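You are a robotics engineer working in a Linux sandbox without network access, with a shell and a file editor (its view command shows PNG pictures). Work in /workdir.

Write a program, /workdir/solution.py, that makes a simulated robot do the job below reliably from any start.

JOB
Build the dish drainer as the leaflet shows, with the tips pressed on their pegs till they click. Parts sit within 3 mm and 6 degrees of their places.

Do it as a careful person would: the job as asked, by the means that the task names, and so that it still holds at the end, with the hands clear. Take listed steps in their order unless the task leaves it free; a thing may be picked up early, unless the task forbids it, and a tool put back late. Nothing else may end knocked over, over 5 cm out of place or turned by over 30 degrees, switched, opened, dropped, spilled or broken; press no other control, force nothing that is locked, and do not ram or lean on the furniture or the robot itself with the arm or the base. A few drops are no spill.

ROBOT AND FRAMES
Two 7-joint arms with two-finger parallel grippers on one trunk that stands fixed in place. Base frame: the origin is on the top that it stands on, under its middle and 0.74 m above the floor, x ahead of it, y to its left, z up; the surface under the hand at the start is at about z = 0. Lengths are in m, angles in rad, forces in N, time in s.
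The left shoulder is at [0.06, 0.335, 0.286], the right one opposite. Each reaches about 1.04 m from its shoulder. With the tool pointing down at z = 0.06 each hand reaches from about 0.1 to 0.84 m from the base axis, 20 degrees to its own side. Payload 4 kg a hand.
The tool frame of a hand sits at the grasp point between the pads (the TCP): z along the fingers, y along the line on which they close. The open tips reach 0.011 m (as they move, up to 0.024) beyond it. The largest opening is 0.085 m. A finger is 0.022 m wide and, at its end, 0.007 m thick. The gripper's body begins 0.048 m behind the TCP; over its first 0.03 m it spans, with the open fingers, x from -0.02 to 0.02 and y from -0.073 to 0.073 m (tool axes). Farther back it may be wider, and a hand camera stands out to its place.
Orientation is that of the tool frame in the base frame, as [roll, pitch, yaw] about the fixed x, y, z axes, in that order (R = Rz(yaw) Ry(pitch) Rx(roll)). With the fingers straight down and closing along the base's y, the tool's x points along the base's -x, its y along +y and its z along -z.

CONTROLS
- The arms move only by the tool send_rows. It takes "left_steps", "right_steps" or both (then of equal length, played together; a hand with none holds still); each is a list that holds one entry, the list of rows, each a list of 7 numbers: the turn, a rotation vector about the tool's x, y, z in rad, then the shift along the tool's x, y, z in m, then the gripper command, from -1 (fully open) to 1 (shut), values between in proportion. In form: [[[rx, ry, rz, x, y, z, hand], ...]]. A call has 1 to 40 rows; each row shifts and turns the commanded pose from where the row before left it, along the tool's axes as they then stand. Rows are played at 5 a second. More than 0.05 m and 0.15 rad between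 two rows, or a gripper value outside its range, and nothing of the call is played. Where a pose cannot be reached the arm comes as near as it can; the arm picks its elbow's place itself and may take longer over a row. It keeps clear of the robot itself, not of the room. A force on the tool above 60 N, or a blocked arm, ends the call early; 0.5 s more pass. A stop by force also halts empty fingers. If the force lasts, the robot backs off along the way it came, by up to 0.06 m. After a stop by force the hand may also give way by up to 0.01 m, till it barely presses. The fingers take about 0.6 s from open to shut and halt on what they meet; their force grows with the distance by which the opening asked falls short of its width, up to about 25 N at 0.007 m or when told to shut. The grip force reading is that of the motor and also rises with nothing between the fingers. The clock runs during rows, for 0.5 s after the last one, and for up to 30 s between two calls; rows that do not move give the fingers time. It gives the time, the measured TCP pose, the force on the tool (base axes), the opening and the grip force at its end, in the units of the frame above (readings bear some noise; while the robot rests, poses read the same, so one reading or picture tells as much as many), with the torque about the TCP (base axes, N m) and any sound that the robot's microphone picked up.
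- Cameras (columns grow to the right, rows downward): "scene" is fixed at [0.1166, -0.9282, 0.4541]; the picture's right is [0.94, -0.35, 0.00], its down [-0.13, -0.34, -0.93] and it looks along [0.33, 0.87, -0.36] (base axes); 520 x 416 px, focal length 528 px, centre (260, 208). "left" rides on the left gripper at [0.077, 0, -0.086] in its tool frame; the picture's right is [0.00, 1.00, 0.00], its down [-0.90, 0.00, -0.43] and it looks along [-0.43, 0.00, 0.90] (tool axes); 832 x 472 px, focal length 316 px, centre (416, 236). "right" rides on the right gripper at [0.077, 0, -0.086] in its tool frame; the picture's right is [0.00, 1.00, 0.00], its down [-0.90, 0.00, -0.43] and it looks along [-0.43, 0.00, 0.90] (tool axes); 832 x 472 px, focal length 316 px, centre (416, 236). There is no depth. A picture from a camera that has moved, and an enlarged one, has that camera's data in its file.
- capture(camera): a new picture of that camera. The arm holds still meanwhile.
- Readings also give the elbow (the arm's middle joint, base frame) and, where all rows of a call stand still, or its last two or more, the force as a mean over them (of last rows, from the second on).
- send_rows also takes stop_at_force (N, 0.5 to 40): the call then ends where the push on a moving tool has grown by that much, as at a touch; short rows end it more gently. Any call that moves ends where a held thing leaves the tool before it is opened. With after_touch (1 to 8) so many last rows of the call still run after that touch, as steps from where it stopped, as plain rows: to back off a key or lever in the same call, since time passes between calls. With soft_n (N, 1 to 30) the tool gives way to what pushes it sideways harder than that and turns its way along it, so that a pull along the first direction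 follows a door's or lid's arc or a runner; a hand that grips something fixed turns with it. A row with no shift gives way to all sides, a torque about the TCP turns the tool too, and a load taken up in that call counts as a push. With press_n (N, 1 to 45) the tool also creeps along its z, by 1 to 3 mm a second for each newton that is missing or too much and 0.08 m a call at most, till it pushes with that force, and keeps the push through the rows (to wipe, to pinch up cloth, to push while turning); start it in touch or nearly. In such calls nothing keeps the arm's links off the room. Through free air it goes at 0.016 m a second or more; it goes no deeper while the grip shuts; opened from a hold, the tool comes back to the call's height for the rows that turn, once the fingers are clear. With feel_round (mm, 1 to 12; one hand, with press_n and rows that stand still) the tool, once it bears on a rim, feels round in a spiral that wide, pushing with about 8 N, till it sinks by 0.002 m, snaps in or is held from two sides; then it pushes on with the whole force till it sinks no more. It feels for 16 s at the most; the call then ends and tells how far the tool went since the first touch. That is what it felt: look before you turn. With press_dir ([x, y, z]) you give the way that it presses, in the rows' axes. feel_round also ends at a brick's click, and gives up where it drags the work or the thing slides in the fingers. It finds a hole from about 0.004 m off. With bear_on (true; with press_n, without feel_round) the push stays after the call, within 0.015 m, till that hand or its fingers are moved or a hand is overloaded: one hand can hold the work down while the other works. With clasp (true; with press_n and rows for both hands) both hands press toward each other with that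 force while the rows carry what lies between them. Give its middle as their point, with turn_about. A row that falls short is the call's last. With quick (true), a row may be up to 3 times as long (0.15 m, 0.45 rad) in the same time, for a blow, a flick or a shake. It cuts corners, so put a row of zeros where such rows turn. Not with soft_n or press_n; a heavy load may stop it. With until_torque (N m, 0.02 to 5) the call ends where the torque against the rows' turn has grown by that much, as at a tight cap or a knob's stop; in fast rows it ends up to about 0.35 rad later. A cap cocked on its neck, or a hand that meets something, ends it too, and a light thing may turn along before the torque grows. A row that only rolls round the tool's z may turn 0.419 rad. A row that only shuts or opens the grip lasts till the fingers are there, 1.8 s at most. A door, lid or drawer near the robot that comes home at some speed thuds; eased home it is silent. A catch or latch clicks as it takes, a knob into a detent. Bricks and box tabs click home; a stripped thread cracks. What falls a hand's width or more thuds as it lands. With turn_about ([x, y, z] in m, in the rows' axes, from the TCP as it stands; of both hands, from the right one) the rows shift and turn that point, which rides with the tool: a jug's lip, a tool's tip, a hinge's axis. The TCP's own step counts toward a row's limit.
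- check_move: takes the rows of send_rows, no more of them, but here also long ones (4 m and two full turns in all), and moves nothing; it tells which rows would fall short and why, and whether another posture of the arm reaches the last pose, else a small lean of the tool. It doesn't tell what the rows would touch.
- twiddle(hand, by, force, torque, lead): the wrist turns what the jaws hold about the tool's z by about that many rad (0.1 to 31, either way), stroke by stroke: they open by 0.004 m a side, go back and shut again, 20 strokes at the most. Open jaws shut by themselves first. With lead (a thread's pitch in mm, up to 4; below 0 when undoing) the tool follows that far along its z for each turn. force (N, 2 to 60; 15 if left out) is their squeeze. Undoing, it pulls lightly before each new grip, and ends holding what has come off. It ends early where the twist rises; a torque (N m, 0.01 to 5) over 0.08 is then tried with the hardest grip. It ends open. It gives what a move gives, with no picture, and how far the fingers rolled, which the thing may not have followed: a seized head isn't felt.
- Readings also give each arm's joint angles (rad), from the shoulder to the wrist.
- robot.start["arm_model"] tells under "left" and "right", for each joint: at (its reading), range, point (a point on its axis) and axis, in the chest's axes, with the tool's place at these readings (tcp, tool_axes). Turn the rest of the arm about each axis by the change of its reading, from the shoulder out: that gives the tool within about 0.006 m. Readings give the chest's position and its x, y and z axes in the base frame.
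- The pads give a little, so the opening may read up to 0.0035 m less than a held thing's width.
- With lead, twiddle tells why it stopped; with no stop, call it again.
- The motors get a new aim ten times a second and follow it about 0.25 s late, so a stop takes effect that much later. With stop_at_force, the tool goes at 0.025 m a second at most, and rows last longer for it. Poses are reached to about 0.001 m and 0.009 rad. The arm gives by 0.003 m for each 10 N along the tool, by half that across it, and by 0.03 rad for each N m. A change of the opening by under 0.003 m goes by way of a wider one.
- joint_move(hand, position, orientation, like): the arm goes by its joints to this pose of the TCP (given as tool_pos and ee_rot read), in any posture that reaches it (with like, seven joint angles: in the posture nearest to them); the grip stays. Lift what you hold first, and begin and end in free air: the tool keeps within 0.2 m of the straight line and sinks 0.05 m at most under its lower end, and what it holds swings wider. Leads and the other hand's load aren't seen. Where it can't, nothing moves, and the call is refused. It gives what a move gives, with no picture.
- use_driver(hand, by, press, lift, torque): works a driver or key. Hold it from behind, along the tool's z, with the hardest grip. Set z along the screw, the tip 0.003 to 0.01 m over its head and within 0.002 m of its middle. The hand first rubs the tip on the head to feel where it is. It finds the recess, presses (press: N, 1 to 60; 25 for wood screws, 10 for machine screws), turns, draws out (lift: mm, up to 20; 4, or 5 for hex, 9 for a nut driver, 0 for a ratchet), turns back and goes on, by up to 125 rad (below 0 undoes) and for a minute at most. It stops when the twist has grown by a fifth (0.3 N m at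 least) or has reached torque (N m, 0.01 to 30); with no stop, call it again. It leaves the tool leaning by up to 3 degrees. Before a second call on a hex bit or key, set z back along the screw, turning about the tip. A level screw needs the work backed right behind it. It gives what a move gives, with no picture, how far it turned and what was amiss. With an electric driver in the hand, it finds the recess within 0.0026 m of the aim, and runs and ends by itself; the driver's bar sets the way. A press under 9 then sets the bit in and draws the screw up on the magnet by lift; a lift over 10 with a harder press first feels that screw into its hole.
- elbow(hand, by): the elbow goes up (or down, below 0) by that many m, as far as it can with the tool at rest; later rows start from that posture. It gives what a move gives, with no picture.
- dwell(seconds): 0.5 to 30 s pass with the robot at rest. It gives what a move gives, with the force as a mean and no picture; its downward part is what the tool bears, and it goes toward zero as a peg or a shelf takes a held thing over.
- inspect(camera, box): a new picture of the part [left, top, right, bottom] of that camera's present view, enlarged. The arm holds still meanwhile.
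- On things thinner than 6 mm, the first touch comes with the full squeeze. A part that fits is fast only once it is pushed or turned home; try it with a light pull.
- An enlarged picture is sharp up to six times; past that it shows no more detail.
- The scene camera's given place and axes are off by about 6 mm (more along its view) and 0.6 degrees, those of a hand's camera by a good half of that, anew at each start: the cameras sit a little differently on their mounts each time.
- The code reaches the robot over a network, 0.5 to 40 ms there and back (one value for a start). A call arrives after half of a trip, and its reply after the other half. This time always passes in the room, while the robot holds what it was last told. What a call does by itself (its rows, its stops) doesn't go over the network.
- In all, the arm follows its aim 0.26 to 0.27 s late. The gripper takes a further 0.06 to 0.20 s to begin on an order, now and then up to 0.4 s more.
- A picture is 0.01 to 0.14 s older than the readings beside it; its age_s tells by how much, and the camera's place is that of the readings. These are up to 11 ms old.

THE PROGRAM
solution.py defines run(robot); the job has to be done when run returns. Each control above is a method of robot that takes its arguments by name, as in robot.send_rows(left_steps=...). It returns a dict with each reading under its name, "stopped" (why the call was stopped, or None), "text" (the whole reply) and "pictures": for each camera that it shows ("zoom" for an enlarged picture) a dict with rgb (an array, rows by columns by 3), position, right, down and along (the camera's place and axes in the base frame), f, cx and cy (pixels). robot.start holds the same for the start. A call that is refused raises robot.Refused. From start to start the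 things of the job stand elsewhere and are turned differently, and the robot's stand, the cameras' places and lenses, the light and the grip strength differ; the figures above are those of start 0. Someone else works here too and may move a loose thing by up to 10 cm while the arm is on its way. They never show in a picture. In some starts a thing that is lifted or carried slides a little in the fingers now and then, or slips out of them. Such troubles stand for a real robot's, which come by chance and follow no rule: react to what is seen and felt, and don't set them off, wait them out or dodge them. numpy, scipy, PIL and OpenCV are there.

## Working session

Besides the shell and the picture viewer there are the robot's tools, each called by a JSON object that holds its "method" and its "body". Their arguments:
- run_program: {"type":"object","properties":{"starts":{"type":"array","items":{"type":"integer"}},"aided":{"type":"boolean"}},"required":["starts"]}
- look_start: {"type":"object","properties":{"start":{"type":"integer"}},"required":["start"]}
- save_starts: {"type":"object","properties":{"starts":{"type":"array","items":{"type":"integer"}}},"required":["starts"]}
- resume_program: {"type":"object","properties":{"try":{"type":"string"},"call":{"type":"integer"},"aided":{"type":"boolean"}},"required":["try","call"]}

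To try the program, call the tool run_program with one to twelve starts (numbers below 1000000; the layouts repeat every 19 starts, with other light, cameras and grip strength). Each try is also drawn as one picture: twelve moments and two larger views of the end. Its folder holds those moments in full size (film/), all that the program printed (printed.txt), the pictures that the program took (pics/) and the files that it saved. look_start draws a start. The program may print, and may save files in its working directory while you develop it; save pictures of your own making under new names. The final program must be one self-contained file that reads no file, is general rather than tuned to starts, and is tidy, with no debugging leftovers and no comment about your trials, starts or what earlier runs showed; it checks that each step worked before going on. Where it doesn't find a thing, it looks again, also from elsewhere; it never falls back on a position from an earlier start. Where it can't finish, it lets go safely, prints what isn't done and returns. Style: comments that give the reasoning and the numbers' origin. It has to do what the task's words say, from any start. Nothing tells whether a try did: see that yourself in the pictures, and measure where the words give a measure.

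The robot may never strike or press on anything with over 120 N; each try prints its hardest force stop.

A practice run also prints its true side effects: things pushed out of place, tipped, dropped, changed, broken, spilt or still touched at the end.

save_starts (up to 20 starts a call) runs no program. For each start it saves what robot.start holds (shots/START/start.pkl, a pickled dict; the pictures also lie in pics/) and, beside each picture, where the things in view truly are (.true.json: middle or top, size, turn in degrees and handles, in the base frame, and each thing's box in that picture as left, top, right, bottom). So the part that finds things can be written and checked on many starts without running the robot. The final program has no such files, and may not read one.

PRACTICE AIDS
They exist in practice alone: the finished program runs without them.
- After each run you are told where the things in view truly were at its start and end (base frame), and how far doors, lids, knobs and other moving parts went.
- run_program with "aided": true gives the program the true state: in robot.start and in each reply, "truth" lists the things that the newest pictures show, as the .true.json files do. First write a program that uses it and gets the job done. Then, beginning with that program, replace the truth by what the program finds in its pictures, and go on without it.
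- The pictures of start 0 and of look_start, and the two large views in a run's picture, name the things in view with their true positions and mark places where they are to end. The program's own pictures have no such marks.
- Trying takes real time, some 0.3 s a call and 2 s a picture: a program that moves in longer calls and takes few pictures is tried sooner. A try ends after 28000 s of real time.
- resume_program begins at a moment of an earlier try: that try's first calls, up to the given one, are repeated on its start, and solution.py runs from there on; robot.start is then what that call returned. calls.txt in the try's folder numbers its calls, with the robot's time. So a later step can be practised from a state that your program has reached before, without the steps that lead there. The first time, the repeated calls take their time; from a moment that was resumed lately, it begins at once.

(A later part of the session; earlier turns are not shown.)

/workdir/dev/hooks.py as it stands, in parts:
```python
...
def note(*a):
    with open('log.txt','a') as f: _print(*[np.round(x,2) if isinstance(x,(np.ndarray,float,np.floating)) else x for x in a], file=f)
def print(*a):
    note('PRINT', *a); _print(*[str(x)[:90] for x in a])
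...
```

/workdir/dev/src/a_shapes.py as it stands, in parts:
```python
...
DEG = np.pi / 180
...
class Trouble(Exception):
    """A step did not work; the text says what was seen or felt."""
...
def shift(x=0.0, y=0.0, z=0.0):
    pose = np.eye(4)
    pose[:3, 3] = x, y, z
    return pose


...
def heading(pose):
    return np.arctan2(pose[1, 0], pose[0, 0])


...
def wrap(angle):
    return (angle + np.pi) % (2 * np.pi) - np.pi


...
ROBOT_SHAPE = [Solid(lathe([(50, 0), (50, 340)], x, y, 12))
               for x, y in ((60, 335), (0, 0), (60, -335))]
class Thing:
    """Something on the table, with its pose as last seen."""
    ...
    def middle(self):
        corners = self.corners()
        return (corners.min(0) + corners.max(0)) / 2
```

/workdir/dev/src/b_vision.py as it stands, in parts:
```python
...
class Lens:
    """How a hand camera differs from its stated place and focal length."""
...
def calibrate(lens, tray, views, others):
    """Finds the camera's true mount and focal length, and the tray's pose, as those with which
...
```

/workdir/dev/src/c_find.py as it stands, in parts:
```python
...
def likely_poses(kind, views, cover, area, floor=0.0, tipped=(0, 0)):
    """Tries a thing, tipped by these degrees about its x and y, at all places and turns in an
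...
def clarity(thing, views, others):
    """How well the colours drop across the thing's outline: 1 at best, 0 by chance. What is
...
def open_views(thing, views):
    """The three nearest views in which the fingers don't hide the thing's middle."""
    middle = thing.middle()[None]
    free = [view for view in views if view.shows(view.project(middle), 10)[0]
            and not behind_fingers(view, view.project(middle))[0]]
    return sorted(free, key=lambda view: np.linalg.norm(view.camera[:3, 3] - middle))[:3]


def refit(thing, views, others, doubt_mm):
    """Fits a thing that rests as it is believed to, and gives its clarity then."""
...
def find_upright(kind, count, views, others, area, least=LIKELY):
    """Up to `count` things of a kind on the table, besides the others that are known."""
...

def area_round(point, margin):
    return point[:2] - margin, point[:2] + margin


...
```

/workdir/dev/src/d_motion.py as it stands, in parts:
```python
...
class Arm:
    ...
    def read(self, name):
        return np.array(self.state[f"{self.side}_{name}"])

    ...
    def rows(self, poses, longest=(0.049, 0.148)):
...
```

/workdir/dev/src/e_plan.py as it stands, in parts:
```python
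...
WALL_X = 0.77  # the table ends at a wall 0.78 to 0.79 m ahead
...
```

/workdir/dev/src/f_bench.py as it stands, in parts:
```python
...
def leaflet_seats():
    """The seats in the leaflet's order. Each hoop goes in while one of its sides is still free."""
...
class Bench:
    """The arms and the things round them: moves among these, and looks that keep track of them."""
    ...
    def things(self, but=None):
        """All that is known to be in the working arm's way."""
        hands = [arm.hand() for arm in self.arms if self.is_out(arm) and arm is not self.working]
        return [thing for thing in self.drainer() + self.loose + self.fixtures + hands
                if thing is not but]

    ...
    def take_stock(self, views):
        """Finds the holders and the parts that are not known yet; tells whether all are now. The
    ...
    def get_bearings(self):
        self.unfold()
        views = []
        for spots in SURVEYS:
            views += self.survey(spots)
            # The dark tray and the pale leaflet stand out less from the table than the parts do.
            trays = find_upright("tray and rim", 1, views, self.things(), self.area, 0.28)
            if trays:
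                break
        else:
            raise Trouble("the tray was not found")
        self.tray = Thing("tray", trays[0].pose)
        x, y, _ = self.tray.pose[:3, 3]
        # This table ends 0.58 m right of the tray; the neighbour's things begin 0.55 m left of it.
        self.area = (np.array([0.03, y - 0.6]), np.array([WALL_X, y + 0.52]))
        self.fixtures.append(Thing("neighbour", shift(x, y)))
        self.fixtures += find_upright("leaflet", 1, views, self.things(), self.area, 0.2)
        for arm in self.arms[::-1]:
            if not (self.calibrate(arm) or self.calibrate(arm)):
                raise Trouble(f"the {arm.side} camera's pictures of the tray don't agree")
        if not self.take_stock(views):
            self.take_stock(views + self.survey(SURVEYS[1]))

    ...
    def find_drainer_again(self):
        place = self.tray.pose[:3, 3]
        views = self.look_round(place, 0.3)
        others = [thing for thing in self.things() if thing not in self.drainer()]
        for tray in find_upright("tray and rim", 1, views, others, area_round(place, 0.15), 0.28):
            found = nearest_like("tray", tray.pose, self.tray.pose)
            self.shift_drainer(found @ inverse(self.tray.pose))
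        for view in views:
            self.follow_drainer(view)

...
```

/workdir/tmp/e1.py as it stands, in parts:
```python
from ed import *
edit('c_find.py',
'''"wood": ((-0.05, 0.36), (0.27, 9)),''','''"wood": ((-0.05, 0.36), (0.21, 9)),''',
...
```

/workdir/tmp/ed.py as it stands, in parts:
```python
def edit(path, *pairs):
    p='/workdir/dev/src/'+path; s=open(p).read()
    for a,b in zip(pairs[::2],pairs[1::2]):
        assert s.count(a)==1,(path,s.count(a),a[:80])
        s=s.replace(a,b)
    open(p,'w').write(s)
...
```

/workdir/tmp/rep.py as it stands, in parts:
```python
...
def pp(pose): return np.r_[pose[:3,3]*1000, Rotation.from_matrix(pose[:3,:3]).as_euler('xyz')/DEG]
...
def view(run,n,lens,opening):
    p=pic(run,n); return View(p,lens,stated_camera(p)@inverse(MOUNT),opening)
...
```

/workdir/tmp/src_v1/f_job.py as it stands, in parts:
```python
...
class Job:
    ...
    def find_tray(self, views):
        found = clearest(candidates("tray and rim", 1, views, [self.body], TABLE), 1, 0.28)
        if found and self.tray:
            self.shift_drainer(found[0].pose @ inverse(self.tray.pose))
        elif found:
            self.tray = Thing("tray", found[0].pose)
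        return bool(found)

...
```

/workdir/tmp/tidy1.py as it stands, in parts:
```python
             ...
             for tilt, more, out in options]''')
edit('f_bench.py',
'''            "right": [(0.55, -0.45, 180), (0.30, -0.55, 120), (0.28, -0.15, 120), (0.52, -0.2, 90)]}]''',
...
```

```bash
cd /workdir; cat dev/src/g_job.py
```

```text
# ---------------------------------------------------------------------------------------------
# The job
# ---------------------------------------------------------------------------------------------

ATTEMPTS = 10
WELL_PLACED, TOLERANCE = 2.3 * MM, 3 * MM  # a part that is further off than the first is set right
# The aim is good to about a millimetre. If it misses twice, it is shifted by this much (mm).
NUDGES = [(0, 0), (0, 0), (0, 1), (0, -1), (1, 0), (-1, 0)]


class Job(Bench):
    # Taking a part and letting it go

    def reach_in(self, grip, goal):
        """Brings the open fingers round a part by feel, truing their aim 32 mm before it."""
        arm, before = grip.arm, backed(goal, 0.032)
        if not arm.feel_toward(before, 8):
            arm.settle(before, within=0.8 * MM)
            if not arm.feel(goal[:3, 3] - arm.pose[:3, 3], 6) and distance(arm.pose, goal) > 3 * MM:
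                arm.settle(goal, within=1.5 * MM)
        if distance(arm.pose, goal) > 4 * MM:
            note('  blocked !!', (arm.pose - goal)[:3, 3] * 1000)  # LOG
            arm.failed.append(goal)
            raise self.lose(grip.thing, "the fingers met something on their way to it")

    def shut(self, grip, goal):
        arm = grip.arm
        if grip.site.flat:
            arm.feel(7 * MM * arm.pose[:3, 2], 2, MM)
        arm.set_opening(0)
        note('  closed', arm.opening * 1000, arm.read('grip_force'), arm.read('force'), (arm.pose - goal)[:3, 3] * 1000)  # LOG
        if arm.opening < EMPTY or abs(arm.opening - grip.site.width) > 3.5 * MM:
            arm.set_opening(grip.opening)
            raise self.lose(grip.thing, "the fingers did not shut on it")
        # The pads square the part up and centre it; along them it stays where it was.
        grip.held = shift(*(inverse(arm.pose) @ goal)[:3, 3] * [1, 0, 1]) @ grip.held
        grip.thing.holder = None
        self.grip = grip

    def take(self, grip):
        """Grips a part and lifts it. Someone may move it meanwhile, so it is looked at from close
        by and once more between the fingers."""
        arm, thing, holder = grip.arm, grip.thing, grip.thing.holder
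        note('  grip', arm.side, 'cost', grip.cost, 'site', grip.site.frame[:3, 3] * 1000, grip.opening * 1000, grip.short * 1000, pp(grip.tool_for(grip.start)), pp(grip.tool_for(grip.goal)), self.state['clock'])  # LOG
        thing.pose = grip.start
        self.take_over(arm)
        arm.set_opening(grip.opening)
        self.go(arm, backed(grip.tool_for(thing.pose), 0.07))
        if holder:
            self.follow_holder(holder, arm.look())
        view = arm.look(thing.corners())
        refit(thing, [view], self.things(), 6)
        note('  pre-pick', pp(inverse(grip.start) @ thing.pose))  # LOG
        if is_gone(thing, [view], self.things()):
            raise self.lose(thing, "it is not where it was")
        grip.start, goal = thing.pose, grip.tool_for(thing.pose)
        if hand_clearance(goal, grip.opening, cloud_of(self.things(thing))) < -MM:
            raise Trouble("the hand has no room there")
        self.reach_in(grip, goal)
        if is_gone(thing, [arm.look(thing.corners())], self.things(), 0.6):  # it is dark there
            raise self.lose(thing, "it is not between the fingers")
        self.shut(grip, goal)
        stuck = arm.feel([0, 0, 0.035], 20, 5 * MM)
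        self.move(arm, [])
        if holder and not stuck:
            # The holders are so light that only a look tells whether one has come along.
            view = arm.look()
            self.follow_holder(holder, view)
            stuck = is_gone(holder, [view], self.things(), 0.7)
        if stuck:
            arm.failed.append(goal)
            arm.feel_toward(goal, 5, 3 * MM)
            self.let_go()
            thing.holder = holder
            raise self.lose(thing, "it is caught on something")

    def withdraw(self, grip):
        arm = grip.arm
        arm.set_opening(min(grip.site.width + EXIT_ROOM, FULL_OPENING))
        self.move(arm, straight(arm.pose, backed(arm.pose, 0.07), 0.015))

    def let_go(self):
        grip, self.grip = self.grip, None
        grip.thing.pose = grip.arm.pose @ grip.held
        self.withdraw(grip)

    def hand_over(self, seat):
        """Passes the held part to the other hand, which takes it from its top."""
        given = self.grip
        thing, arm = given.thing, self.other(given.arm)
        self.go(given.arm, given.tool_for(given.goal))
        self.measure_held(given.arm.look(), True)
        grip = seat_grip([arm], thing, seat.pose(self.tray), cloud_of(self.things(thing)),
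                         giver=given.arm.hand())
        if grip is None:
            given.arm.failed.append(given.arm.pose)
            raise Trouble("the other hand can't take it over")
        note('  taker', arm.side, 'cost', grip.cost, 'site', grip.site.frame[:3, 3] * 1000, pp(grip.tool_for(grip.start)), pp(grip.tool_for(grip.goal)), self.state['clock'])  # LOG
        likeness = inverse(thing.pose) @ grip.start
        self.take_over(arm)
        arm.set_opening(grip.opening)
        self.go(arm, backed(grip.tool_for(grip.start), 0.07))
        self.measure_held(arm.look(thing.corners()), True)
        goal = grip.tool_for(thing.pose @ likeness)
        self.reach_in(grip, goal)
        self.shut(grip, goal)
        # If it should not go in, it can't be set down where it was taken.
        spots = free_poses(thing.kind, np.eye(4), self.area, cloud_of(self.things(thing)))
        grip.start = min(spots, key=lambda spot: pose_cost(arm, grip.tool_for(spot)))
        self.withdraw(given)
        self.take_over(arm)

    def measure_held(self, view, search):
        """Finds the part in the fingers. Between flat pads it can slide and pitch; it can also
        roll on a hoop's round sleeve or in a small pinch. `search` is for when it may have done
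        so. Gives the share of its outline that lies on edges."""
        grip = self.grip
        thing, pads = grip.thing, grip.site.frame
        believed = grip.arm.pose @ grip.held
        loose = thing.kind.endswith("hoop") or grip.site.flat
        rolls = (0, -4, 4, -8, 8, -13, 13) if loose and thing.kind != "peg" else (0,)
        model, pitches, reach = thing.kind, (0, -8, 8), 4 * MM
        if thing.kind == "divider" and not loose:
            # Only its short end tells its pitch, too little to rank guesses: so it is sought afar.
            model, pitches, reach = "divider edge-on", (0,), (16 if search else 4) * MM
        slid = believed @ shift(z=-3 * MM)
        starts = [believed] + [slid @ about(pads, turn(roll * DEG, pitch * DEG))
                               for roll in rolls for pitch in pitches if search]
        if thing.kind == "rail" and search:  # it looks nearly the same one hole further along
            starts += [believed @ shift(way * HOOP_PITCH * MM) for way in (1, -1)]
        spread = spread_of(2, 0.7, 2, 3 if loose else 0.7, 3.5, 1.5 if grip.site.flat else 0.7)
        thing.pose, share, _ = best_fit(model, starts, [view], self.things(thing),
                                        spread * (1 if search else 0.6), pads, reach)
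        change = step_of(inverse(believed @ pads) @ thing.pose @ pads)  # LOG
        note('  held', change * [1e3, 1e3, 1e3, 57.3, 57.3, 57.3], share, _, view.number, '!!' if np.abs(change / spread_of(2, 2, 2, 2.5, 2.5, 2.5)).max() > 1 else '')  # LOG
        grip.held = inverse(grip.arm.pose) @ thing.pose
        return share

    def sink(self, goal, height, force, stride):
        """Lowers the part to `height` over where the tool's pose `goal` has it, or till it meets
        something. Gives how far over that place it then is."""
        grip = self.grip
        foot = grip.held[:3, 3]

        def gap():
            return apply(grip.arm.pose, foot)[2] - apply(goal, foot)[2]

        if gap() > height:
            grip.arm.feel([0, 0, height - gap()], force, stride)
            self.check_hold()
        note('  sink', round(height * 1000), force, '->', (apply(grip.arm.pose, foot) - apply(goal, foot)) * 1000, grip.arm.read('force'))  # LOG
        return gap()

    def set_down(self, pose, short=0.0):
        """Puts the held part down at a pose outside the drainer. It may tip or roll there, so it
        has to be looked for afterwards."""
        grip = self.grip
        self.take_over(grip.arm)
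        self.go(grip.arm, raised(grip.tool_for(pose), 0.04))
        self.measure_held(grip.arm.look(), True)
        goal = grip.tool_for(pose)
        grip.arm.settle(raised(goal, 0.03), grip.held[:3, 3])
        self.sink(goal, short or -2 * MM, 3, 2 * MM)
        self.lose(grip.thing, "")
        self.let_go()

    def shove(self, thing):
        """Pushes a part that no hand can get round to where it has more room."""
        stroke = shove_for(self.arms, thing, cloud_of(self.things(thing)))
        if stroke is None:
            self.lose(thing, "")
            raise DeadEnd("there is none that a hand can get at")
        arm, first, last = stroke
        note('  shove !!', arm.side, pp(first), pp(last))  # LOG
        self.take_over(arm)
        arm.set_opening(0)
        self.go(arm, raised(first, 0.09))
        self.lose(thing, "")
        if not arm.feel([0, 0, -0.05], 4, 5 * MM):
            arm.settle(raised(first, 0.04))
            # Only a touch tells the floor's height well enough to get hold of a flat divider.
            arm.feel([0, 0, -0.044], 2, 1.5 * MM)
            arm.follow([raised(arm.pose, 1.5 * MM)])
        # Fingertips that have met a rim beside the part may still be low enough to push it.
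        if distance(arm.pose, first) < max(5 * MM, 0.6 * np.ptp(thing.corners()[:, 2])):
            arm.feel((last - first)[:3, 3], 4)
            arm.follow([shift(*(first - last)[:3, 3] * 2 * MM / distance(first, last)) @ arm.pose])
        else:
            arm.failed.append(first)
        note('  shoved to', pp(arm.pose), arm.read('force'))  # LOG
        self.move(arm, straight(arm.pose, raised(arm.pose, 0.13), 0.015))

    # Putting it in

    def home_for(self, seat, thing):
        return nearest_like(seat.kind, seat.pose(self.tray), thing.pose)

    def aim(self, seat, nudge):
        """Measures the part in the fingers and its seat in one enlarged picture, so that the
        errors of arm and camera cancel, and puts the part 4 mm over the seat's mouth. Gives the
        tool's pose with the part at home."""
        grip = self.grip
        arm, thing = grip.arm, grip.thing
        for _ in range(3):
            home = self.home_for(seat, thing)
            before = grip.tool_for(home)
            view = arm.look(np.vstack([thing.corners(), Thing(thing.kind, home).corners(),
                                       box_round(home, 45, 45, (20,))]))
            if self.measure_held(view, False) < 0.7:
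                self.measure_held(view, True)
            for base in seat.bases(self.tray):
                pose, share, _ = fit(base, [view], self.things(), spread_of(1.5, 1.5, yaw=0.4),
                                     2.5 * MM, shift(*home[:3, 3]))
                note('  base', base.kind, (pp(pose) - pp(base.pose))[[0, 1, 5]], share, _)  # LOG
                if share > 0.6:
                    base.pose = pose
            goal = grip.tool_for(self.home_for(seat, thing))
            aside = shift(*home[:3, :2] @ nudge * MM)
            arm.settle(aside @ raised(goal, seat.depth + 0.004), grip.held[:3, 3])
            self.check_hold()
            if distance(goal, before) < 2 * MM:
                break
        return goal

    def enter(self, seat, goal):
        """Tells whether the part went 5 mm into its seat."""
        inside = seat.depth - 5 * MM
        if self.sink(goal, inside, 3, 1.2 * MM) < inside + 1.5 * MM:
            return True
        note('  on the rim !!')  # LOG
        if seat.kind.endswith("hoop"):
            # Feeling round would turn it in the fingers; a little more push may slide it in.
            return self.sink(goal, inside, 6, 1.2 * MM) < inside + 1.5 * MM
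        self.grip.arm.press(3, 2, feel_round=3)
        return self.sink(goal, inside, 3, 1.2 * MM) < inside + 2.5 * MM

    def push_home(self, seat, goal):
        """Brings a part that has entered its seat down. Tells whether it may be let go."""
        arm = self.grip.arm
        if seat.kind == "tip":
            # Lifting a tip that is on would draw the peg out, so it is let go in any case.
            arm.heard = ""
            for force in (4, 10, 14, 18, 24):
                if "snap" not in arm.heard:
                    self.sink(goal, -8 * MM if force > 4 else 0, force, 2 * MM)
            seat.clicked = "snap" in arm.heard
            return True
        # A divider may have slid down in the fingers unseen, but that deep in its slot only the
        # cup's floor can stop it.
        slack = (8 if seat.kind == "divider" else 2.5) * MM
        # The arm drifts sideways under load, so the last bit is taken slowly and lightly.
        for _ in range(3):
            if self.sink(goal, 3 * MM, 5, 2.5 * MM) < slack + 2 * MM \
                    and self.sink(goal, -2 * MM, 2.5, 1 * MM) < slack:
                break
            note('  stuck !!')  # LOG
            arm.press(4, 6, soft_n=1.5)
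        else:
            return False
        if seat.kind.endswith("hoop"):
            # The holes' play lets a hoop lean by 4 degrees. A slight twist lays its legs along
            # the holes' walls, and it then stays upright.
            arm.twist(0.12)
        return True

    def place(self, seat):
        grip = self.grip
        arm = grip.arm
        for attempt, nudge in enumerate(NUDGES):
            over = raised(grip.tool_for(nearest_like(seat.kind, seat.pose(self.tray), grip.goal)),
                          seat.depth + 0.04)
            if attempt == 0 or distance(arm.pose, over) > 0.03:
                self.go(arm, over)
            view = arm.look()
            self.measure_held(view, True)
            if attempt == 0:
                first_held = grip.held
            elif angle_between(grip.held, first_held) > 15 * DEG:
                break  # each miss levers it round in the fingers, toward the camera
            if not self.follow_drainer(view) and attempt % 2 == 0:
                self.find_drainer_again()
                continue
            over = raised(grip.tool_for(self.home_for(seat, grip.thing)), seat.depth + 0.008)
            blocked = arm.feel_toward(over, 8)
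            self.move(arm, [])
            if not blocked:
                goal = self.aim(seat, nudge)
                if self.enter(seat, goal) and self.push_home(seat, goal):
                    return
            note('  again !!', blocked)  # LOG
            height = max(over[2, 3] + 0.025 - arm.pose[2, 3], 0.01)
            self.move(arm, straight(arm.pose, raised(arm.pose, height), 0.005))
        arm.failed.append(over)
        raise Trouble("it does not go in")

    # Checking it

    def misfit(self, seat, thing, views):
        """Finds a part in its seat and gives how far its middle is from its place, or None if the
        views show that it isn't there."""
        home = self.home_for(seat, thing)
        pivot = shift(z=seat.depth / 2)
        hoop = thing.kind.endswith("hoop")
        rolls = (0, -3, 3) if hoop else (0,)
        starts = [home @ about(pivot, turn(x=roll * DEG)) for roll in rolls] + [thing.pose]
        spread = spread_of(1, 1, 0.7, 2, 1, 0 if thing.kind in ROUND_KINDS else 2)
        pose, *_ = best_fit(thing.kind, starts, views, self.things(thing), spread, pivot)
        seen = Thing(thing.kind, pose)
        miss = np.linalg.norm(seen.middle() - Thing(thing.kind, home).middle())
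        note('  placed', seat.name, pp(inverse(home) @ pose), 'miss', miss * 1000, *_, '!!' if miss > WELL_PLACED else '')  # LOG
        if is_gone(seen, views, self.things(thing)):
            return None
        # A part that sits well stands level, whatever tilt the fit has left.
        thing.pose = pose if hoop or miss > WELL_PLACED else shift(*(pose - home)[:2, 3]) @ home
        return miss

    def correct(self, seat, thing):
        """Takes hold of a part that stands badly in its seat and pushes it home again. The fingers
        come upright, halfway between where it is and where it belongs."""
        home = self.home_for(seat, thing)
        upright = Thing(thing.kind, raised(home, max(thing.pose[2, 3] - home[2, 3], 0)))
        grip = choose_grip(self.arms, upright, firm_sites(thing.kind), [home],
                           cloud_of(self.things(thing)), EASY)
        if grip is None:
            note('  no grip to correct !!')  # LOG
            return False
        arm, grip.thing = grip.arm, thing
        note('  correcting', arm.side, grip.cost, grip.opening)  # LOG
        pinch = apply(grip.start, grip.site.frame[:3, 3])
        aside = (apply(thing.pose @ inverse(upright.pose), pinch) - pinch) * [0.5, 0.5, 1]
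        pick = shift(*aside) @ grip.tool_for(grip.start)
        self.take_over(arm)
        arm.set_opening(grip.opening)
        self.go(arm, backed(pick, 0.05))
        self.reach_in(grip, pick)
        self.shut(grip, pick)
        self.check_hold()
        goal = grip.tool_for(self.home_for(seat, thing))
        arm.settle(raised(goal, max(arm.pose[2, 3] - goal[2, 3], 2 * MM)))
        self.push_home(seat, goal)
        self.let_go()
        return True

    def finish(self, seat, thing, views=None):
        """Checks a part that is in its seat and sets it right."""
        miss = 0.0
        for attempt in range(4):
            if seat.clicked:
                thing.pose, miss = seat.pose(self.tray), 0.0
                break
            views = views or [self.working.look(thing.corners())]
            miss = self.misfit(seat, thing, views)
            if miss is None or miss > WELL_PLACED:  # putting it in may have shifted the drainer
                self.follow_drainer(self.working.look())
                miss = self.misfit(seat, thing, views)
            if miss is None:
                raise self.lose(thing, "it is not in its seat")
            good = miss < WELL_PLACED and seat.kind != "tip"
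            if good or attempt == 3 or not self.correct(seat, thing):
                break
            views = None
        self.loose.remove(thing)
        seat.part = thing
        seat.done = miss < TOLERANCE and (seat.clicked or seat.kind != "tip")

    # Choosing what to do next

    def is_in(self, seat, thing):
        x, y, z = (thing.pose - seat.pose(self.tray))[:3, 3]
        return lean(thing.pose) < 12 * DEG and np.hypot(x, y) < 6 * MM and z < seat.depth - 4 * MM

    def next_grip(self, seat, parts):
        """The best grip on one of the parts, and where it leads: to the "seat", to the other
        "hand" or to the "table". A part that has fallen over or onto the tray comes first, since
        it may be in the way."""
        home = seat.pose(self.tray)
        fallen = [thing for thing in parts if lean(thing.pose) > 15 * DEG or (
            np.abs(apply(inverse(self.tray.pose), thing.middle())[:2]) < (0.18, 0.105)).all()]
        for group in (fallen, [thing for thing in parts if thing not in fallen]):
            clouds = [cloud_of(self.things(thing)) for thing in group]
            best, limit = None, DEAREST
            for plan, leads_to in ((seat_grip, "seat"), (handover_grip, "hand")):
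                for thing, cloud in zip(group, clouds):
                    grip = plan(self.arms, thing, home, cloud, limit)
                    if grip:
                        best, limit = (grip, leads_to), grip.cost
                if limit < EASY:
                    break
            for thing, cloud in zip(group, clouds):
                if limit > 3 * EASY:
                    grip = stopover_grip(self.arms, thing, home, cloud, self.area)
                    if grip and (grip.cost < limit or not best):
                        return grip, "table"
            if best:
                return best
        return None, None

    def advance(self, seat):
        """Does the next thing that brings a part nearer to the seat."""
        if self.grip:
            self.set_down(self.grip.start)
        if not self.astray and not any(thing.kind == seat.kind for thing in self.loose):
            self.astray = Thing(seat.kind, self.tray.pose)
        if self.astray:
            self.search()
        self.take_over(self.working)
        parts = [thing for thing in self.loose if thing.kind == seat.kind]
        for thing in parts:
            if self.is_in(seat, thing):
                views = self.look_round(thing.middle(), 0.14, thing.corners())
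                return self.finish(seat, thing, views)
        if parts:
            grip, leads_to = self.next_grip(seat, parts)
            if grip is None:
                return self.shove(parts[-1])
            note('  leads to', leads_to) if leads_to != 'seat' else None  # LOG
            self.take(grip)
            if leads_to == "table":
                return self.set_down(grip.goal, grip.short)
            if leads_to == "hand":
                self.hand_over(seat)
            self.place(seat)
            self.let_go()
            self.finish(seat, grip.thing)

    def fill(self, seat):
        dead_ends = 0
        for _ in range(ATTEMPTS):
            if seat.part or dead_ends == 2:
                return
            try:
                self.advance(seat)
            except Trouble as trouble:
                print(f"{seat.name}: {trouble}")
                dead_ends += isinstance(trouble, DeadEnd)
                arm = self.working
                if not (self.grip and self.grip.arm is arm) and self.is_out(arm):
                    arm.follow(straight(arm.pose, backed(arm.pose, 0.05), 0.015))
                checkpoint(self.working.robot, self, 'trouble')  # LOG

    def inspect(self):
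        """Later work may have shifted a part, so those that carry no others are looked at again
        and set right. The tips are known to be on by their clicks. Tells whether all was well."""
        whole = box_round(self.tray.pose, 175, 100, (0, 115))
        views = self.look_round(self.tray.middle(), 0.24, whole)
        for view in views:
            self.follow_drainer(view)
        bases = [base for seat in self.seats if seat.part for base in seat.on]
        misses = {seat: self.misfit(seat, seat.part, views) for seat in self.seats
                  if seat.part and not seat.clicked and seat not in bases}
        amiss = [seat for seat, miss in misses.items() if miss is None or miss > WELL_PLACED]
        for seat in amiss:
            self.loose.append(seat.part)
            seat.part, seat.done = None, False
            self.fill(seat)
        return not amiss

    def stand_clear(self):
        """Lets go of what may still be held, once it bears on something, and parks the hand."""
        if self.grip:
            self.grip.arm.feel([0, 0, -self.grip.arm.pose[2, 3]], 3)
            self.let_go()
        if self.working:
            self.take_over(self.working)
            self.go(self.working, self.rest_pose(self.working))

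    def build(self):
        self.get_bearings()
        # A part that had to be left out may have room once the others are gone: hence twice.
        for seat in self.seats * 2:
            if not seat.part: checkpoint(self.working.robot, self, seat.name); note(seat.name)  # LOG
            if all(base.part for base in seat.on):
                self.fill(seat)
        if self.grip:
            self.set_down(self.grip.start)
        checkpoint(self.working.robot, self, 'inspect')  # LOG
        if not self.inspect():
            self.inspect()


def run(robot):
    robot = Counting(robot)  # LOG
    job = Job(robot)
    for step in (job.build, job.stand_clear):
        try:
            step()
        except Exception as trouble:  # whatever it is, the hand still has to let go and leave
            print(f"Broke off: {trouble}")
            import traceback; note(traceback.format_exc())  # LOG
    undone = [seat.name for seat in job.seats if not seat.done]
    print(f"Not done: {', '.join(undone)}." if undone else "The drainer is built.")
```

```bash
cd /workdir/tmp; cat rep.py; nproc; cat > r9.py <<'E'
# tray candidates, each scored view by view
import sys
exec(open('rep.py').read())
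from multiprocessing import Pool
def truth(s):
    T={}
    for f in glob.glob(f'/workdir/shots/{s%19}/pics/*.true.json'):
        for t in json.load(open(f))['things']: T[(t['name'],tuple(t['centre']))]=t
    return list(T.values())
def one(d):
    run=os.path.basename(d); s=int(run.split('start')[1].split('_')[0])
    fs=sorted((int(os.path.basename(f).split('_')[0]),f) for f in glob.glob(d+'/pics/*.png'))
    fs=[x for x in fs if x[0]>0]
    views=[view(run,n,Lens(),0.085) for n,f in fs[:6]]
    oth=[Thing("robot", np.eye(4), ROBOT_SHAPE)]
    tr=[t for t in truth(s) if 'base' in t['name']][0]
    out=f"{run} "
    for pose in itertools.islice(likely_poses('tray and rim',views,oth,(np.array([0.03,-0.75]),np.array([WALL_X,0.55]))),5):
        t=Thing('tray and rim',pose); c=refit(t,views,oth,7)
        each=[refit(Thing('tray and rim',t.pose),[v],oth,7) for v in open_views(t,views)]
        err=np.linalg.norm(t.pose[:2,3]-tr['centre'][:2])*1000
        dy=wrap(heading(t.pose)-tr['yaw']*DEG)/DEG
        out+=f"\n    err {err:4.0f} dyaw {dy:5.0f} joint {c:.2f} each {np.round(each,2)}"
    return out
if __name__=='__main__':
    ds=sorted(sum((glob.glob(f'/workdir/runs/{r}_start*') for r in ('022','023','024','028')),[]))
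    with Pool(int(sys.argv[1])) as p:
        for o in p.imap(one,ds): print(o,flush=True)
E
time python r9.py 2 > r9.out 2>&1; head -60 r9.out
```

```text
import json,glob,sys,types,os
import numpy as np
from PIL import Image
src=''.join(l for f in sorted(glob.glob('/workdir/dev/src/*.py')) for l in open(f) if not l.rstrip().endswith('# LOG'))
exec(compile(src,'src','exec'))
np.set_printoptions(suppress=True,precision=2,linewidth=200)
def pp(pose): return np.r_[pose[:3,3]*1000, Rotation.from_matrix(pose[:3,:3]).as_euler('xyz')/DEG]
MOUNT=np.eye(4); MOUNT[:3,3]=[0.077,0,-0.086]; a=np.arctan2(0.4357,0.9001)
MOUNT[:3,:3]=np.array([[0,1,0],[-np.cos(a),0,-np.sin(a)],[-np.sin(a),0,np.cos(a)]]).T
def pic(run,n):
    f=glob.glob(f'/workdir/runs/{run}/pics/{n:03d}_*.png')[0]
    d=json.load(open(f[:-3]+'json')); d['rgb']=np.array(Image.open(f).convert('RGB')); return d
def view(run,n,lens,opening):
    p=pic(run,n); return View(p,lens,stated_camera(p)@inverse(MOUNT),opening)
def draw(v,things,out,scale=2):
    im=cv2.resize(v.rgb.astype(np.uint8),None,fx=scale,fy=scale,interpolation=cv2.INTER_CUBIC)
    for t,c in things:
        for look,(p,n) in outline(v,t,cover_of(v,t,[]),1.5).items():
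            for x,y in (v.project(p)+0.5)*scale-0.5: cv2.circle(im,(int(round(x)),int(round(y))),0,c,-1)
    Image.fromarray(im).save(out)
2
multiprocessing.pool.RemoteTraceback: 
"""
Traceback (most recent call last):
  File "/workdir/tmp/r9.py", line 16, in one
    tr=[t for t in truth(s) if 'base' in t['name']][0]
       ~~~~~~~~~~~~~~~~~~~~~~~~~~~~~~~~~~~~~~~~~~~~^^^
IndexError: list index out of range
"""

The above exception was the direct cause of the following exception:

Traceback (most recent call last):
  File "/workdir/tmp/r9.py", line 28, in <module>
    for o in p.imap(one,ds): print(o,flush=True)
             ~~~~~~^^^^^^^^
IndexError: list index out of range
real	0m0.405s
user	0m0.564s
sys	0m0.095s
```

```bash
cd /workdir; ls shots; ls shots/0/pics; python - <<'E'
import json,glob
for f in glob.glob('shots/0/pics/*.true.json'):
    d=json.load(open(f)); print(f, [ (t['name'],t.get('centre'),t.get('yaw')) for t in d['things']][:30]); break
E
```

```text
0
1
10
11
12
13
14
15
16
17
18
2
3
4
5
6
7
8
9
000_left.json
000_left.png
000_left.true.json
000_right.json
000_right.png
000_right.true.json
000_scene.json
000_scene.png
000_scene.true.json
shots/0/pics/000_scene.true.json [('drainer rail', [0.187, 0.247, 0.011], 71.0), ('drainer rail', [0.166, -0.017, 0.011], -125.0), ('tall plate hoop', [0.43, 0.369, 0.064], -83.0), ('tall plate hoop', [0.389, 0.364, 0.064], -83.0), ('tall plate hoop', [0.472, 0.374, 0.064], -83.0), ('low plate hoop', [0.346, 0.358, 0.046], -83.0), ('low plate hoop', [0.304, 0.353, 0.046], -83.0), ('glass peg', [0.32, -0.233, 0.058], 93.0), ('glass peg', [0.364, -0.231, 0.058], 93.0), ('glass peg', [0.409, -0.229, 0.058], 93.0), ('cutlery cup', [0.508, -0.365, 0.04], -109.0), ('cup divider', [0.455, -0.227, 0.054], -87.0), ('cup divider',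 [0.499, -0.224, 0.054], -87.0), ('peg tip', [0.17, -0.348, 0.01], 57.0), ('peg tip', [0.224, -0.186, 0.01], 172.0), ('peg tip', [0.362, -0.365, 0.01], 87.0)]
```

```bash
cd /workdir/tmp; cat > r9.py <<'E'
# tray candidates, each scored view by view; calibration on the stored close views tells the true one
import sys
exec(open('rep.py').read())
from multiprocessing import Pool
def one(d):
    run=os.path.basename(d); s=int(run.split('start')[1].split('_')[0])
    fs=sorted((int(os.path.basename(f).split('_')[0]),f) for f in glob.glob(d+'/pics/*.png'))
    fs=[x for x in fs if x[0]>0]
    views=[view(run,n,Lens(),0.085) for n,f in fs[:6]]
    oth=[Thing("robot", np.eye(4), ROBOT_SHAPE)]
    z=[n for n,f in fs if 'zoom' in f][:4]
    out=f"{run} "
    for pose in itertools.islice(likely_poses('tray and rim',views,oth,(np.array([0.03,-0.75]),np.array([WALL_X,0.55]))),5):
        t=Thing('tray and rim',pose); c=refit(t,views,oth,7)
        each=[refit(Thing('tray and rim',t.pose),[v],oth,7) for v in open_views(t,views)]
        L=Lens(); tr=Thing('tray',t.pose); sh=calibrate(L,tr,[view(run,n,L,0.085) for n in z],oth)
        out+=f"\n    {pp(t.pose)[[0,1,5]].round()} cal {sh:.2f} joint {c:.2f} each {np.round(each,2)}"
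    return out
if __name__=='__main__':
    ds=sorted(sum((glob.glob(f'/workdir/runs/{r}_start*') for r in ('022','023','024','028')),[]))
    with Pool(int(sys.argv[1])) as p:
        for o in p.imap(one,ds): print(o,flush=True)
E
time python r9.py 2 > r9.out 2>&1; head -48 r9.out
```

```text
022_start141 
    [363. -19. -90.] cal 0.86 joint 0.40 each [0.88 0.58]
    [ 375. -100.  -89.] cal 0.11 joint 0.13 each [0.07 0.15 0.24]
    [ 353. -102.  -93.] cal 0.14 joint 0.10 each [-0.03  0.11  0.24]
    [404. -24. -75.] cal 0.19 joint 0.09 each [0.1  0.08]
    [368. -19.  91.] cal 0.08 joint 0.09 each [0.08 0.09]
022_start142 
    [ 414. -169.  -90.] cal 0.82 joint 0.67 each [0.92 0.57 0.85]
    [ 414. -169.  -90.] cal 0.82 joint 0.67 each [0.92 0.57 0.85]
    [ 415. -173.   90.] cal 0.07 joint 0.16 each [0.1  0.22 0.21]
    [ 413. -224.  -90.] cal 0.17 joint 0.07 each [0.08 0.09 0.06]
    [ 420. -440.   93.] cal 0.50 joint 0.29 each [0.51 0.39]
022_start143 
    [416. -73. -90.] cal 0.87 joint 0.48 each [0.96 0.84 0.75]
    [ 418. -136.  -90.] cal 0.12 joint 0.03 each [0.13 0.08 0.16]
    [408.  47.  93.] cal 0.36 joint 0.03 each [0.15 0.09 0.13]
    [419. -77.  90.] cal 0.07 joint 0.15 each [0.09 0.04 0.69]
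    [411. 109.  89.] cal 0.00 joint 0.00 each [0.   0.06 0.04]
022_start144 
    [411. -66. -90.] cal 0.85 joint 0.60 each [0.92 0.91 0.65]
    [414. -71.  90.] cal 0.09 joint 0.17 each [0.07 0.08 0.73]
    [ 412. -185.  -91.] cal 0.12 joint 0.03 each [-0.03  0.13  0.05]
    [417.   5.  90.] cal 0.14 joint 0.06 each [0.08 0.11 0.04]
    [422.  -9. -89.] cal 0.10 joint 0.04 each [0.13 0.02]
022_start145 
    [417.  30. -91.] cal 0.84 joint 0.66 each [0.76 0.86 0.76]
    [ 444. -148.  169.] cal 0.07 joint 0.01 each [-0.02 -0.05  0.1 ]
    [417.  27.  90.] cal 0.07 joint 0.10 each [0.1  0.1  0.08]
    [ 496. -154.   -5.] cal 0.00 joint 0.07 each [0.05 0.11 0.06]
    [ 460. -149.   -3.] cal 0.13 joint 0.05 each [0.11 0.12 0.14]
022_start146 
    [ 419. -173.  -90.] cal 0.89 joint 0.74 each [0.93 0.61 0.57]
    [377.  30.  79.] cal 0.13 joint 0.06 each [0.07 0.09 0.15]
    [453.  93. 173.] cal 0.00 joint 0.11 each [0.07 0.15 0.11]
    [ 427. -170.   87.] cal 0.09 joint 0.04 each [0.15 0.09 0.16]
    [461. 139. 178.] cal 0.00 joint -0.04 each [0.01 0.   0.06]
022_start147 
    [414.  30. -89.] cal 0.83 joint 0.73 each [0.86 0.95 0.81]
    [413.  23.  90.] cal 0.10 joint 0.10 each [0.09 0.12 0.18]
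    [416. 147.  90.] cal 0.37 joint 0.08 each [0.14 0.04 0.08]
    [410. 101.  91.] cal 0.13 joint 0.06 each [0.1  0.05 0.13]
    [423. -55. -88.] cal 0.11 joint 0.00 each [ 0.04 -0.04  0.15]
022_start148 
    [408.  31. -90.] cal 0.83 joint 0.38 each [0.88 0.94 0.8 ]
    [421.  31.  86.] cal 0.09 joint 0.03 each [-0.    0.03  0.12]
    [452.  30. -75.] cal 0.18 joint 0.07 each [0.06 0.07 0.4 ]
    [481.  92.   2.] cal 0.14 joint 0.07 each [0.06 0.07 0.14]
    [411. -44. -92.] cal 0.13 joint 0.06 each [0.02 0.1 ]
real	1m15.651s
user	2m28.618s
sys	0m1.124s
```

```bash
cd /workdir/tmp; python - <<'E'
import re,numpy as np
runs=open('r9.out').read().split('\n0')
for r in runs:
    L=r.strip().split('\n'); rows=[]
    for l in L[1:]:
        m=re.match(r'\s*\[(.*?)\] cal (\S+) joint (\S+) each \[(.*?)\]',l)
        e=[float(x) for x in m[4].split()]
        rows.append((float(m[2]),float(m[3]),np.mean(e) if e else 0,len(e),m[1]))
    t=[x for x in rows if x[0]>0.65]; f=[x for x in rows if x[0]<=0.65]
    print(L[0], 'true', [(rows.index(x),x[1],round(x[2],2),x[3]) for x in t], 'false', max((round(x[2],2),x[3],x[0],x[4]) for x in f) if f else None)
E
```

```text
022_start141  true [(0, 0.4, np.float64(0.73), 2)] false (np.float64(0.15), 3, 0.11, ' 375. -100.  -89.')
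22_start142  true [(0, 0.67, np.float64(0.78), 3), (0, 0.67, np.float64(0.78), 3)] false (np.float64(0.45), 2, 0.5, ' 420. -440.   93.')
22_start143  true [(0, 0.48, np.float64(0.85), 3)] false (np.float64(0.27), 3, 0.07, '419. -77.  90.')
22_start144  true [(0, 0.6, np.float64(0.83), 3)] false (np.float64(0.29), 3, 0.09, '414. -71.  90.')
22_start145  true [(0, 0.66, np.float64(0.79), 3)] false (np.float64(0.12), 3, 0.13, ' 460. -149.   -3.')
22_start146  true [(0, 0.74, np.float64(0.7), 3)] false (np.float64(0.13), 3, 0.09, ' 427. -170.   87.')
22_start147  true [(0, 0.73, np.float64(0.87), 3)] false (np.float64(0.13), 3, 0.1, '413.  23.  90.')
22_start148  true [(0, 0.38, np.float64(0.87), 3)] false (np.float64(0.18), 3, 0.18, '452.  30. -75.')
22_start149  true [(0, 0.82, np.float64(0.88), 3)] false (np.float64(0.13), 3, 0.12, '420. 182. -90.')
22_start150  true [(0, 0.91, np.float64(0.93), 2)] false (np.float64(0.26), 3, 0.55, ' 416. -293.   90.')
22_start151  true [(0, 0.45, np.float64(0.9), 2)] false (np.float64(0.22), 2, 0.17, '468. -13. -83.')
22_start152  true [(0, 0.67, np.float64(0.87), 3)] false (np.float64(0.27), 3, 0.37, ' 414. -122.   90.')
23_start153  true [(0, 0.48, np.float64(0.86), 3)] false (np.float64(0.26), 3, 0.29, '356.  31. -94.')
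23_start154  true [(0, 0.59, np.float64(0.91), 3)] false (np.float64(0.17), 3, 0.4, '414. 148.  90.')
23_start155  true [(0, 0.88, np.float64(0.87), 3)] false (np.float64(0.13), 3, 0.09, '419.  33.  90.')
23_start156  true [(0, 0.32, np.float64(0.79), 3)] false (np.float64(0.22), 3, 0.31, '473. -73. -87.')
23_start157  true [(0, 0.68, np.float64(0.86), 3)] false (np.float64(0.13), 3, 0.09, '417.  29.  90.')
23_start158  true [(0, 0.71, np.float64(0.88), 3)] false (np.float64(0.17), 3, 0.43, '415. 149.  90.')
23_start159  true [(0, 0.28, np.float64(0.67), 3)] false (np.float64(0.22), 3, 0.31, '476.  30. -87.')
23_start160  true [(0, 0.34, np.float64(0.88), 2)] false (np.float64(0.23), 3, 0.56, ' 365. -294.   89.')
23_start161  true [(0, 0.84, np.float64(0.88), 3)] false (np.float64(0.18), 3, 0.07, ' 415. -177.   90.')
23_start162  true [(0, 0.56, np.float64(0.88), 3)] false (np.float64(0.27), 3, 0.29, '472. -69. -87.')
23_start163  true [(0, 0.69, np.float64(0.82), 3)] false (np.float64(0.14), 2, 0.13, '421. -17. -90.')
23_start164  true [(0, 0.45, np.float64(0.87), 3)] false (np.float64(0.16), 3, 0.19, ' 451. -155.   -6.')
24_start165  true [(0, 0.73, np.float64(0.79), 3)] false (np.float64(0.17), 3, 0.09, ' 413. -174.   90.')
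24_start166  true [(0, 0.55, np.float64(0.82), 3)] false (np.float64(0.28), 3, 0.28, '473.  32. -87.')
24_start167  true [(0, 0.69, np.float64(0.84), 3)] false (np.float64(0.14), 3, 0.15, '455.  30. -75.')
24_start168  true [(0, 0.51, np.float64(0.74), 3)] false (np.float64(0.13), 3, 0.19, '417.  75. -90.')
24_start169  true [(0, 0.77, np.float64(0.94), 2)] false (np.float64(0.26), 3, 0.61, ' 414. -291.   90.')
24_start170  true [(0, 0.47, np.float64(0.88), 2)] false (np.float64(0.15), 2, 0.16, '462. -16. -83.')
24_start172  true [(0, 0.74, np.float64(0.9), 3)] false (np.float64(0.18), 3, 0.28, '359.  30. -97.')
24_start173  true [(0, 0.71, np.float64(0.85), 3)] false (np.float64(0.18), 3, 0.46, '415. 145.  90.')
28_start174  true [(0, 0.62, np.float64(0.91), 3)] false (np.float64(0.27), 3, 0.28, '476.  33. -88.')
28_start175  true [(0, 0.62, np.float64(0.86), 3)] false (np.float64(0.27), 3, 0.08, '420. -78.  90.')
28_start176  true [(0, 0.47, np.float64(0.91), 3)] false (np.float64(0.1), 3, 0.09, '424.  31.  90.')
28_start177  true [(0, 0.72, np.float64(0.82), 3), (0, 0.72, np.float64(0.82), 3)] false (np.float64(0.16), 3, 0.38, '414. 149.  91.')
28_start178  true [(0, 0.55, np.float64(0.81), 3)] false (np.float64(0.27), 3, 0.0, '612.  52. -90.')
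28_start179  true [(0, 0.42, np.float64(0.84), 2)] false (np.float64(0.12), 2, 0.08, '406. -20. -91.')
28_start180  true [(0, 0.7, np.float64(0.79), 3)] false (np.float64(0.33), 2, 0.5, ' 425. -440.   96.')
28_start181  true [(0, 0.19, np.float64(0.72), 3)] false (np.float64(0.24), 3, 0.08, '421. -76.  90.')
28_start182  true [(0, 0.47, np.float64(0.74), 3)] false (np.float64(0.11), 3, 0.06, '410. -62.  90.')
28_start183  true [(0, 0.55, np.float64(0.88), 3)] false (np.float64(0.17), 3, 0.13, ' 450. -151.   -6.')
28_start184  true [(0, 0.55, np.float64(0.77), 3)] false (np.float64(0.18), 3, 0.16, ' 465. -166.  -79.')
28_start185  true [(0, 0.41, np.float64(0.86), 3)] false (np.float64(0.12), 3, 0.4, '415. 144.  91.')
```

```bash
cd /workdir/tmp; cp -r ../dev/src src_v9; cat ed.py; python - <<'E'
from ed import *
edit('c_find.py','''def area_round(point, margin):''','''def find_tray(views, others, area):
    """The empty tray, or None. Cameras that are not yet calibrated disagree, so each view is
    fitted by itself; the tray's clarity is then over 0.65, that of chance finds under 0.45."""
    for pose in itertools.islice(likely_poses("tray and rim", views, others, area), 5):
        tray = Thing("tray and rim", pose)
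        refit(tray, views, others, 7)
        values = [refit(Thing(tray.kind, tray.pose), [view], others, 7)
                  for view in open_views(tray, views)]
        note('  tray', pp(tray.pose), np.round(values, 2))  # LOG
        if values and np.mean(values) > 0.55:
            return Thing("tray", tray.pose)
    return None


def area_round(point, margin):''')
edit('f_bench.py','''            # The dark tray and the pale leaflet stand out less from the table than the parts do.
            trays = find_upright("tray and rim", 1, views, self.things(), self.area, 0.28)
            if trays:
                break
        else:
            raise Trouble("the tray was not found")
        self.tray = Thing("tray", trays[0].pose)
''','''            self.tray = find_tray(views, self.things(), self.area)
            if self.tray:
                break
        else:
            raise Trouble("the tray was not found")
''','''        self.fixtures += find_upright("leaflet", 1''','''        # The pale leaflet stands out less from the table than the parts do.
        self.fixtures += find_upright("leaflet", 1''',
'''        for tray in find_upright("tray and rim", 1, views, others, area_round(place, 0.15), 0.28):''',
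'''        # The parts that are in it hide much of the tray's outline, hence the low clarity.
        for tray in find_upright("tray and rim", 1, views, others, area_round(place, 0.15), 0.28):''')
E
cat > r7.py <<'E'
# stock-taking on the stored first surveys
import sys
exec(open('rep.py').read())
from multiprocessing import Pool
def truth(s):
    T={}
    for f in glob.glob(f'/workdir/shots/{s%19}/pics/*.true.json'):
        for t in json.load(open(f))['things']: T[(t['name'],tuple(t['centre']))]=t
    return list(T.values())
def one(d):
    run=os.path.basename(d); s=int(run.split('start')[1].split('_')[0])
    fs=sorted((int(os.path.basename(f).split('_')[0]),f) for f in glob.glob(d+'/pics/*.png'))
    fs=[x for x in fs if x[0]>0]
    lenses={'left':Lens(),'right':Lens()}
    views=[view(run,n,lenses[f.split('_')[-1][:-4]],0.085) for n,f in fs[:6]]
    b=Bench.__new__(Bench); b.arms=[]; b.seats=leaflet_seats(); b.area=(np.array([0.03,-0.75]),np.array([WALL_X,0.55])); b.tray=None; b.loose=[]; b.fixtures=[Thing("robot", np.eye(4), ROBOT_SHAPE)]
    b.tray=find_tray(views,b.things(),b.area)
    if not b.tray: return f'{run} NO TRAY'
    x,y,_=b.tray.pose[:3,3]
    b.area=(np.array([0.03,y-0.6]),np.array([WALL_X,y+0.52])); b.fixtures.append(Thing("neighbour", shift(x,y)))
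    lf=find_upright("leaflet",1,views,b.things(),b.area,0.2)
    out=f'{run} leaflet '+(f'{pp(lf[0].pose)[[0,1,5]].round()} {clarity(lf[0],open_views(lf[0],views) or views,b.things()):.2f}' if lf else 'NONE')
    b.fixtures+=lf
    z=[n for n,f in fs if 'zoom' in f][:8]
    for side,ns in (('right',z[:4]),('left',z[4:])):
        out+=' %.2f'%calibrate(lenses[side],b.tray,[view(run,n,lenses[side],0.085) for n in ns],b.things())
    ok=b.take_stock(views)
    T=truth(s); err=[]
    for t in b.loose:
        err.append(min(np.linalg.norm(t.middle()[:2]-q['centre'][:2]) for q in T))
    out+=f' | {ok} worst {max(err)*1000:.0f} least clarity %.2f'%min(clarity(t,open_views(t,views) or views,b.things()) for t in b.loose if not t.holder)
    return out
if __name__=='__main__':
    ds=sorted(sum((glob.glob(f'/workdir/runs/{r}_start*') for r in ('022','023','024','028')),[]))
    with Pool(int(sys.argv[1])) as p:
        for o in p.imap(one,ds): print(o,flush=True)
E
time python r7.py 2
```

```text
def edit(path, *pairs):
    p='/workdir/dev/src/'+path; s=open(p).read()
    for a,b in zip(pairs[::2],pairs[1::2]):
        assert s.count(a)==1,(path,s.count(a),a[:80])
        s=s.replace(a,b)
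    open(p,'w').write(s)
def between(path,start,end,new):
    p='/workdir/dev/src/'+path; s=open(p).read()
    assert s.count(start)==1,(path,s.count(start),start)
    i=s.index(start); j=s.index(end,i+len(start)) if end else len(s)
    open(p,'w').write(s[:i]+new+s[j:])
022_start141 leaflet [507.  -9.  -2.] 0.56 0.86 0.89 | True worst 188 least clarity 0.77
022_start142 leaflet [ 553. -145.    1.] 0.55 0.82 0.86 | True worst 2 least clarity 0.84
022_start143 leaflet [565. -79.   1.] 0.49 0.87 0.91 | True worst 2 least clarity 0.79
022_start144 leaflet [571. -96.   0.] 0.76 0.85 0.87 | True worst 1 least clarity 0.81
022_start145 leaflet [566.   6.  -1.] 0.66 0.84 0.88 | True worst 2 least clarity 0.86
022_start146 leaflet [551. -84.  -3.] 0.82 0.89 0.91 | True worst 1 least clarity 0.72
022_start147 leaflet [546.  86.  -1.] 0.73 0.83 0.86 | True worst 1 least clarity 0.88
022_start148 leaflet [550.   7.   2.] 0.68 0.83 0.87 | True worst 2 least clarity 0.89
022_start149 leaflet [546. 154.   4.] 0.78 0.83 0.89 | True worst 130 least clarity 0.85
022_start150 leaflet [560. -92.  -0.] 0.55 0.81 0.87 | True worst 2 least clarity 0.83
022_start151 leaflet [551. -34.   0.] 0.64 0.85 0.87 | True worst 2 least clarity 0.77
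022_start152 leaflet [571.   3.   0.] 0.78 0.82 0.88 | True worst 2 least clarity 0.76
023_start153 leaflet [561.  36.  -2.] 0.60 0.89 0.91 | True worst 2 least clarity 0.67
023_start154 leaflet [568.  72.  -0.] 0.70 0.87 0.91 | True worst 202 least clarity 0.77
023_start155 leaflet [567.  56.  -2.] 0.84 0.85 0.86 | True worst 282 least clarity 0.76
023_start156 leaflet [566. -64.   2.] 0.58 0.89 0.91 | True worst 1 least clarity 0.77
023_start157 leaflet [565. 117.  -1.] 0.65 0.84 0.88 | True worst 2 least clarity 0.75
023_start158 leaflet [556.   5.   0.] 0.65 0.89 0.90 | True worst 2 least clarity 0.77
023_start159 leaflet [569.  25.   0.] 0.68 0.89 0.91 | True worst 2 least clarity 0.80
023_start160 leaflet [505. -11.  -2.] 0.49 0.83 0.86 | True worst 190 least clarity 0.63
023_start161 leaflet [ 549. -141.    1.] 0.84 0.86 0.89 | True worst 2 least clarity 0.83
023_start162 leaflet [560. -60.   1.] 0.55 0.86 0.88 | True worst 2 least clarity 0.75
023_start163 leaflet [ 571. -101.    0.] 0.82 0.83 0.86 | True worst 1 least clarity 0.84
023_start164 leaflet [562.   5.   0.] 0.64 0.86 0.89 | True worst 1 least clarity 0.87
024_start165 leaflet [547. -91.  -3.] 0.74 0.79 0.86 | True worst 1 least clarity 0.76
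024_start166 leaflet [554.  83.  -1.] 0.71 0.83 0.86 | True worst 2 least clarity 0.89
024_start167 leaflet [557.   7.   1.] 0.69 0.85 0.89 | True worst 2 least clarity 0.80
024_start168 leaflet [551. 159.   4.] 0.78 0.87 0.88 | True worst 130 least clarity 0.80
024_start169 leaflet [561. -90.  -0.] 0.52 0.85 0.88 | True worst 3 least clarity 0.86
024_start170 leaflet [561. -36.   0.] 0.46 0.85 0.88 | True worst 2 least clarity 0.77
024_start172 leaflet [562.  32.  -0.] 0.81 0.85 0.89 | True worst 2 least clarity 0.77
024_start173 leaflet [567.  67.   0.] 0.82 0.88 0.91 | False worst 202 least clarity 0.72
028_start174 leaflet [565.  57.  -1.] 0.77 0.86 0.90 | True worst 284 least clarity 0.76
028_start175 leaflet [573. -61.   2.] 0.51 0.84 0.87 | True worst 2 least clarity 0.82
028_start176 leaflet [568. 111.  -1.] 0.44 0.86 0.89 | True worst 2 least clarity 0.83
028_start177 leaflet [556.   6.  -0.] 0.87 0.84 0.88 | True worst 2 least clarity 0.69
028_start178 leaflet [561.  18.   1.] 0.75 0.82 0.86 | True worst 2 least clarity 0.78
028_start179 leaflet [505. -12.  -1.] 0.65 0.85 0.87 | True worst 188 least clarity 0.66
028_start180 leaflet [ 546. -144.    1.] 0.59 0.87 0.90 | True worst 2 least clarity 0.85
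028_start181 leaflet [567. -66.   2.] 0.58 0.83 0.86 | True worst 1 least clarity 0.81
028_start182 leaflet [ 565. -101.   -1.] 0.62 0.87 0.89 | True worst 2 least clarity 0.83
028_start183 leaflet [566.   7.  -2.] 0.58 0.85 0.89 | True worst 2 least clarity 0.82
028_start184 leaflet [551. -84.  -3.] 0.85 0.83 0.87 | True worst 1 least clarity 0.81
028_start185 leaflet [551.  88.  -1.] 0.61 0.84 0.88 | True worst 2 least clarity 0.81
real	4m38.183s
user	9m2.847s
sys	0m4.236s
```

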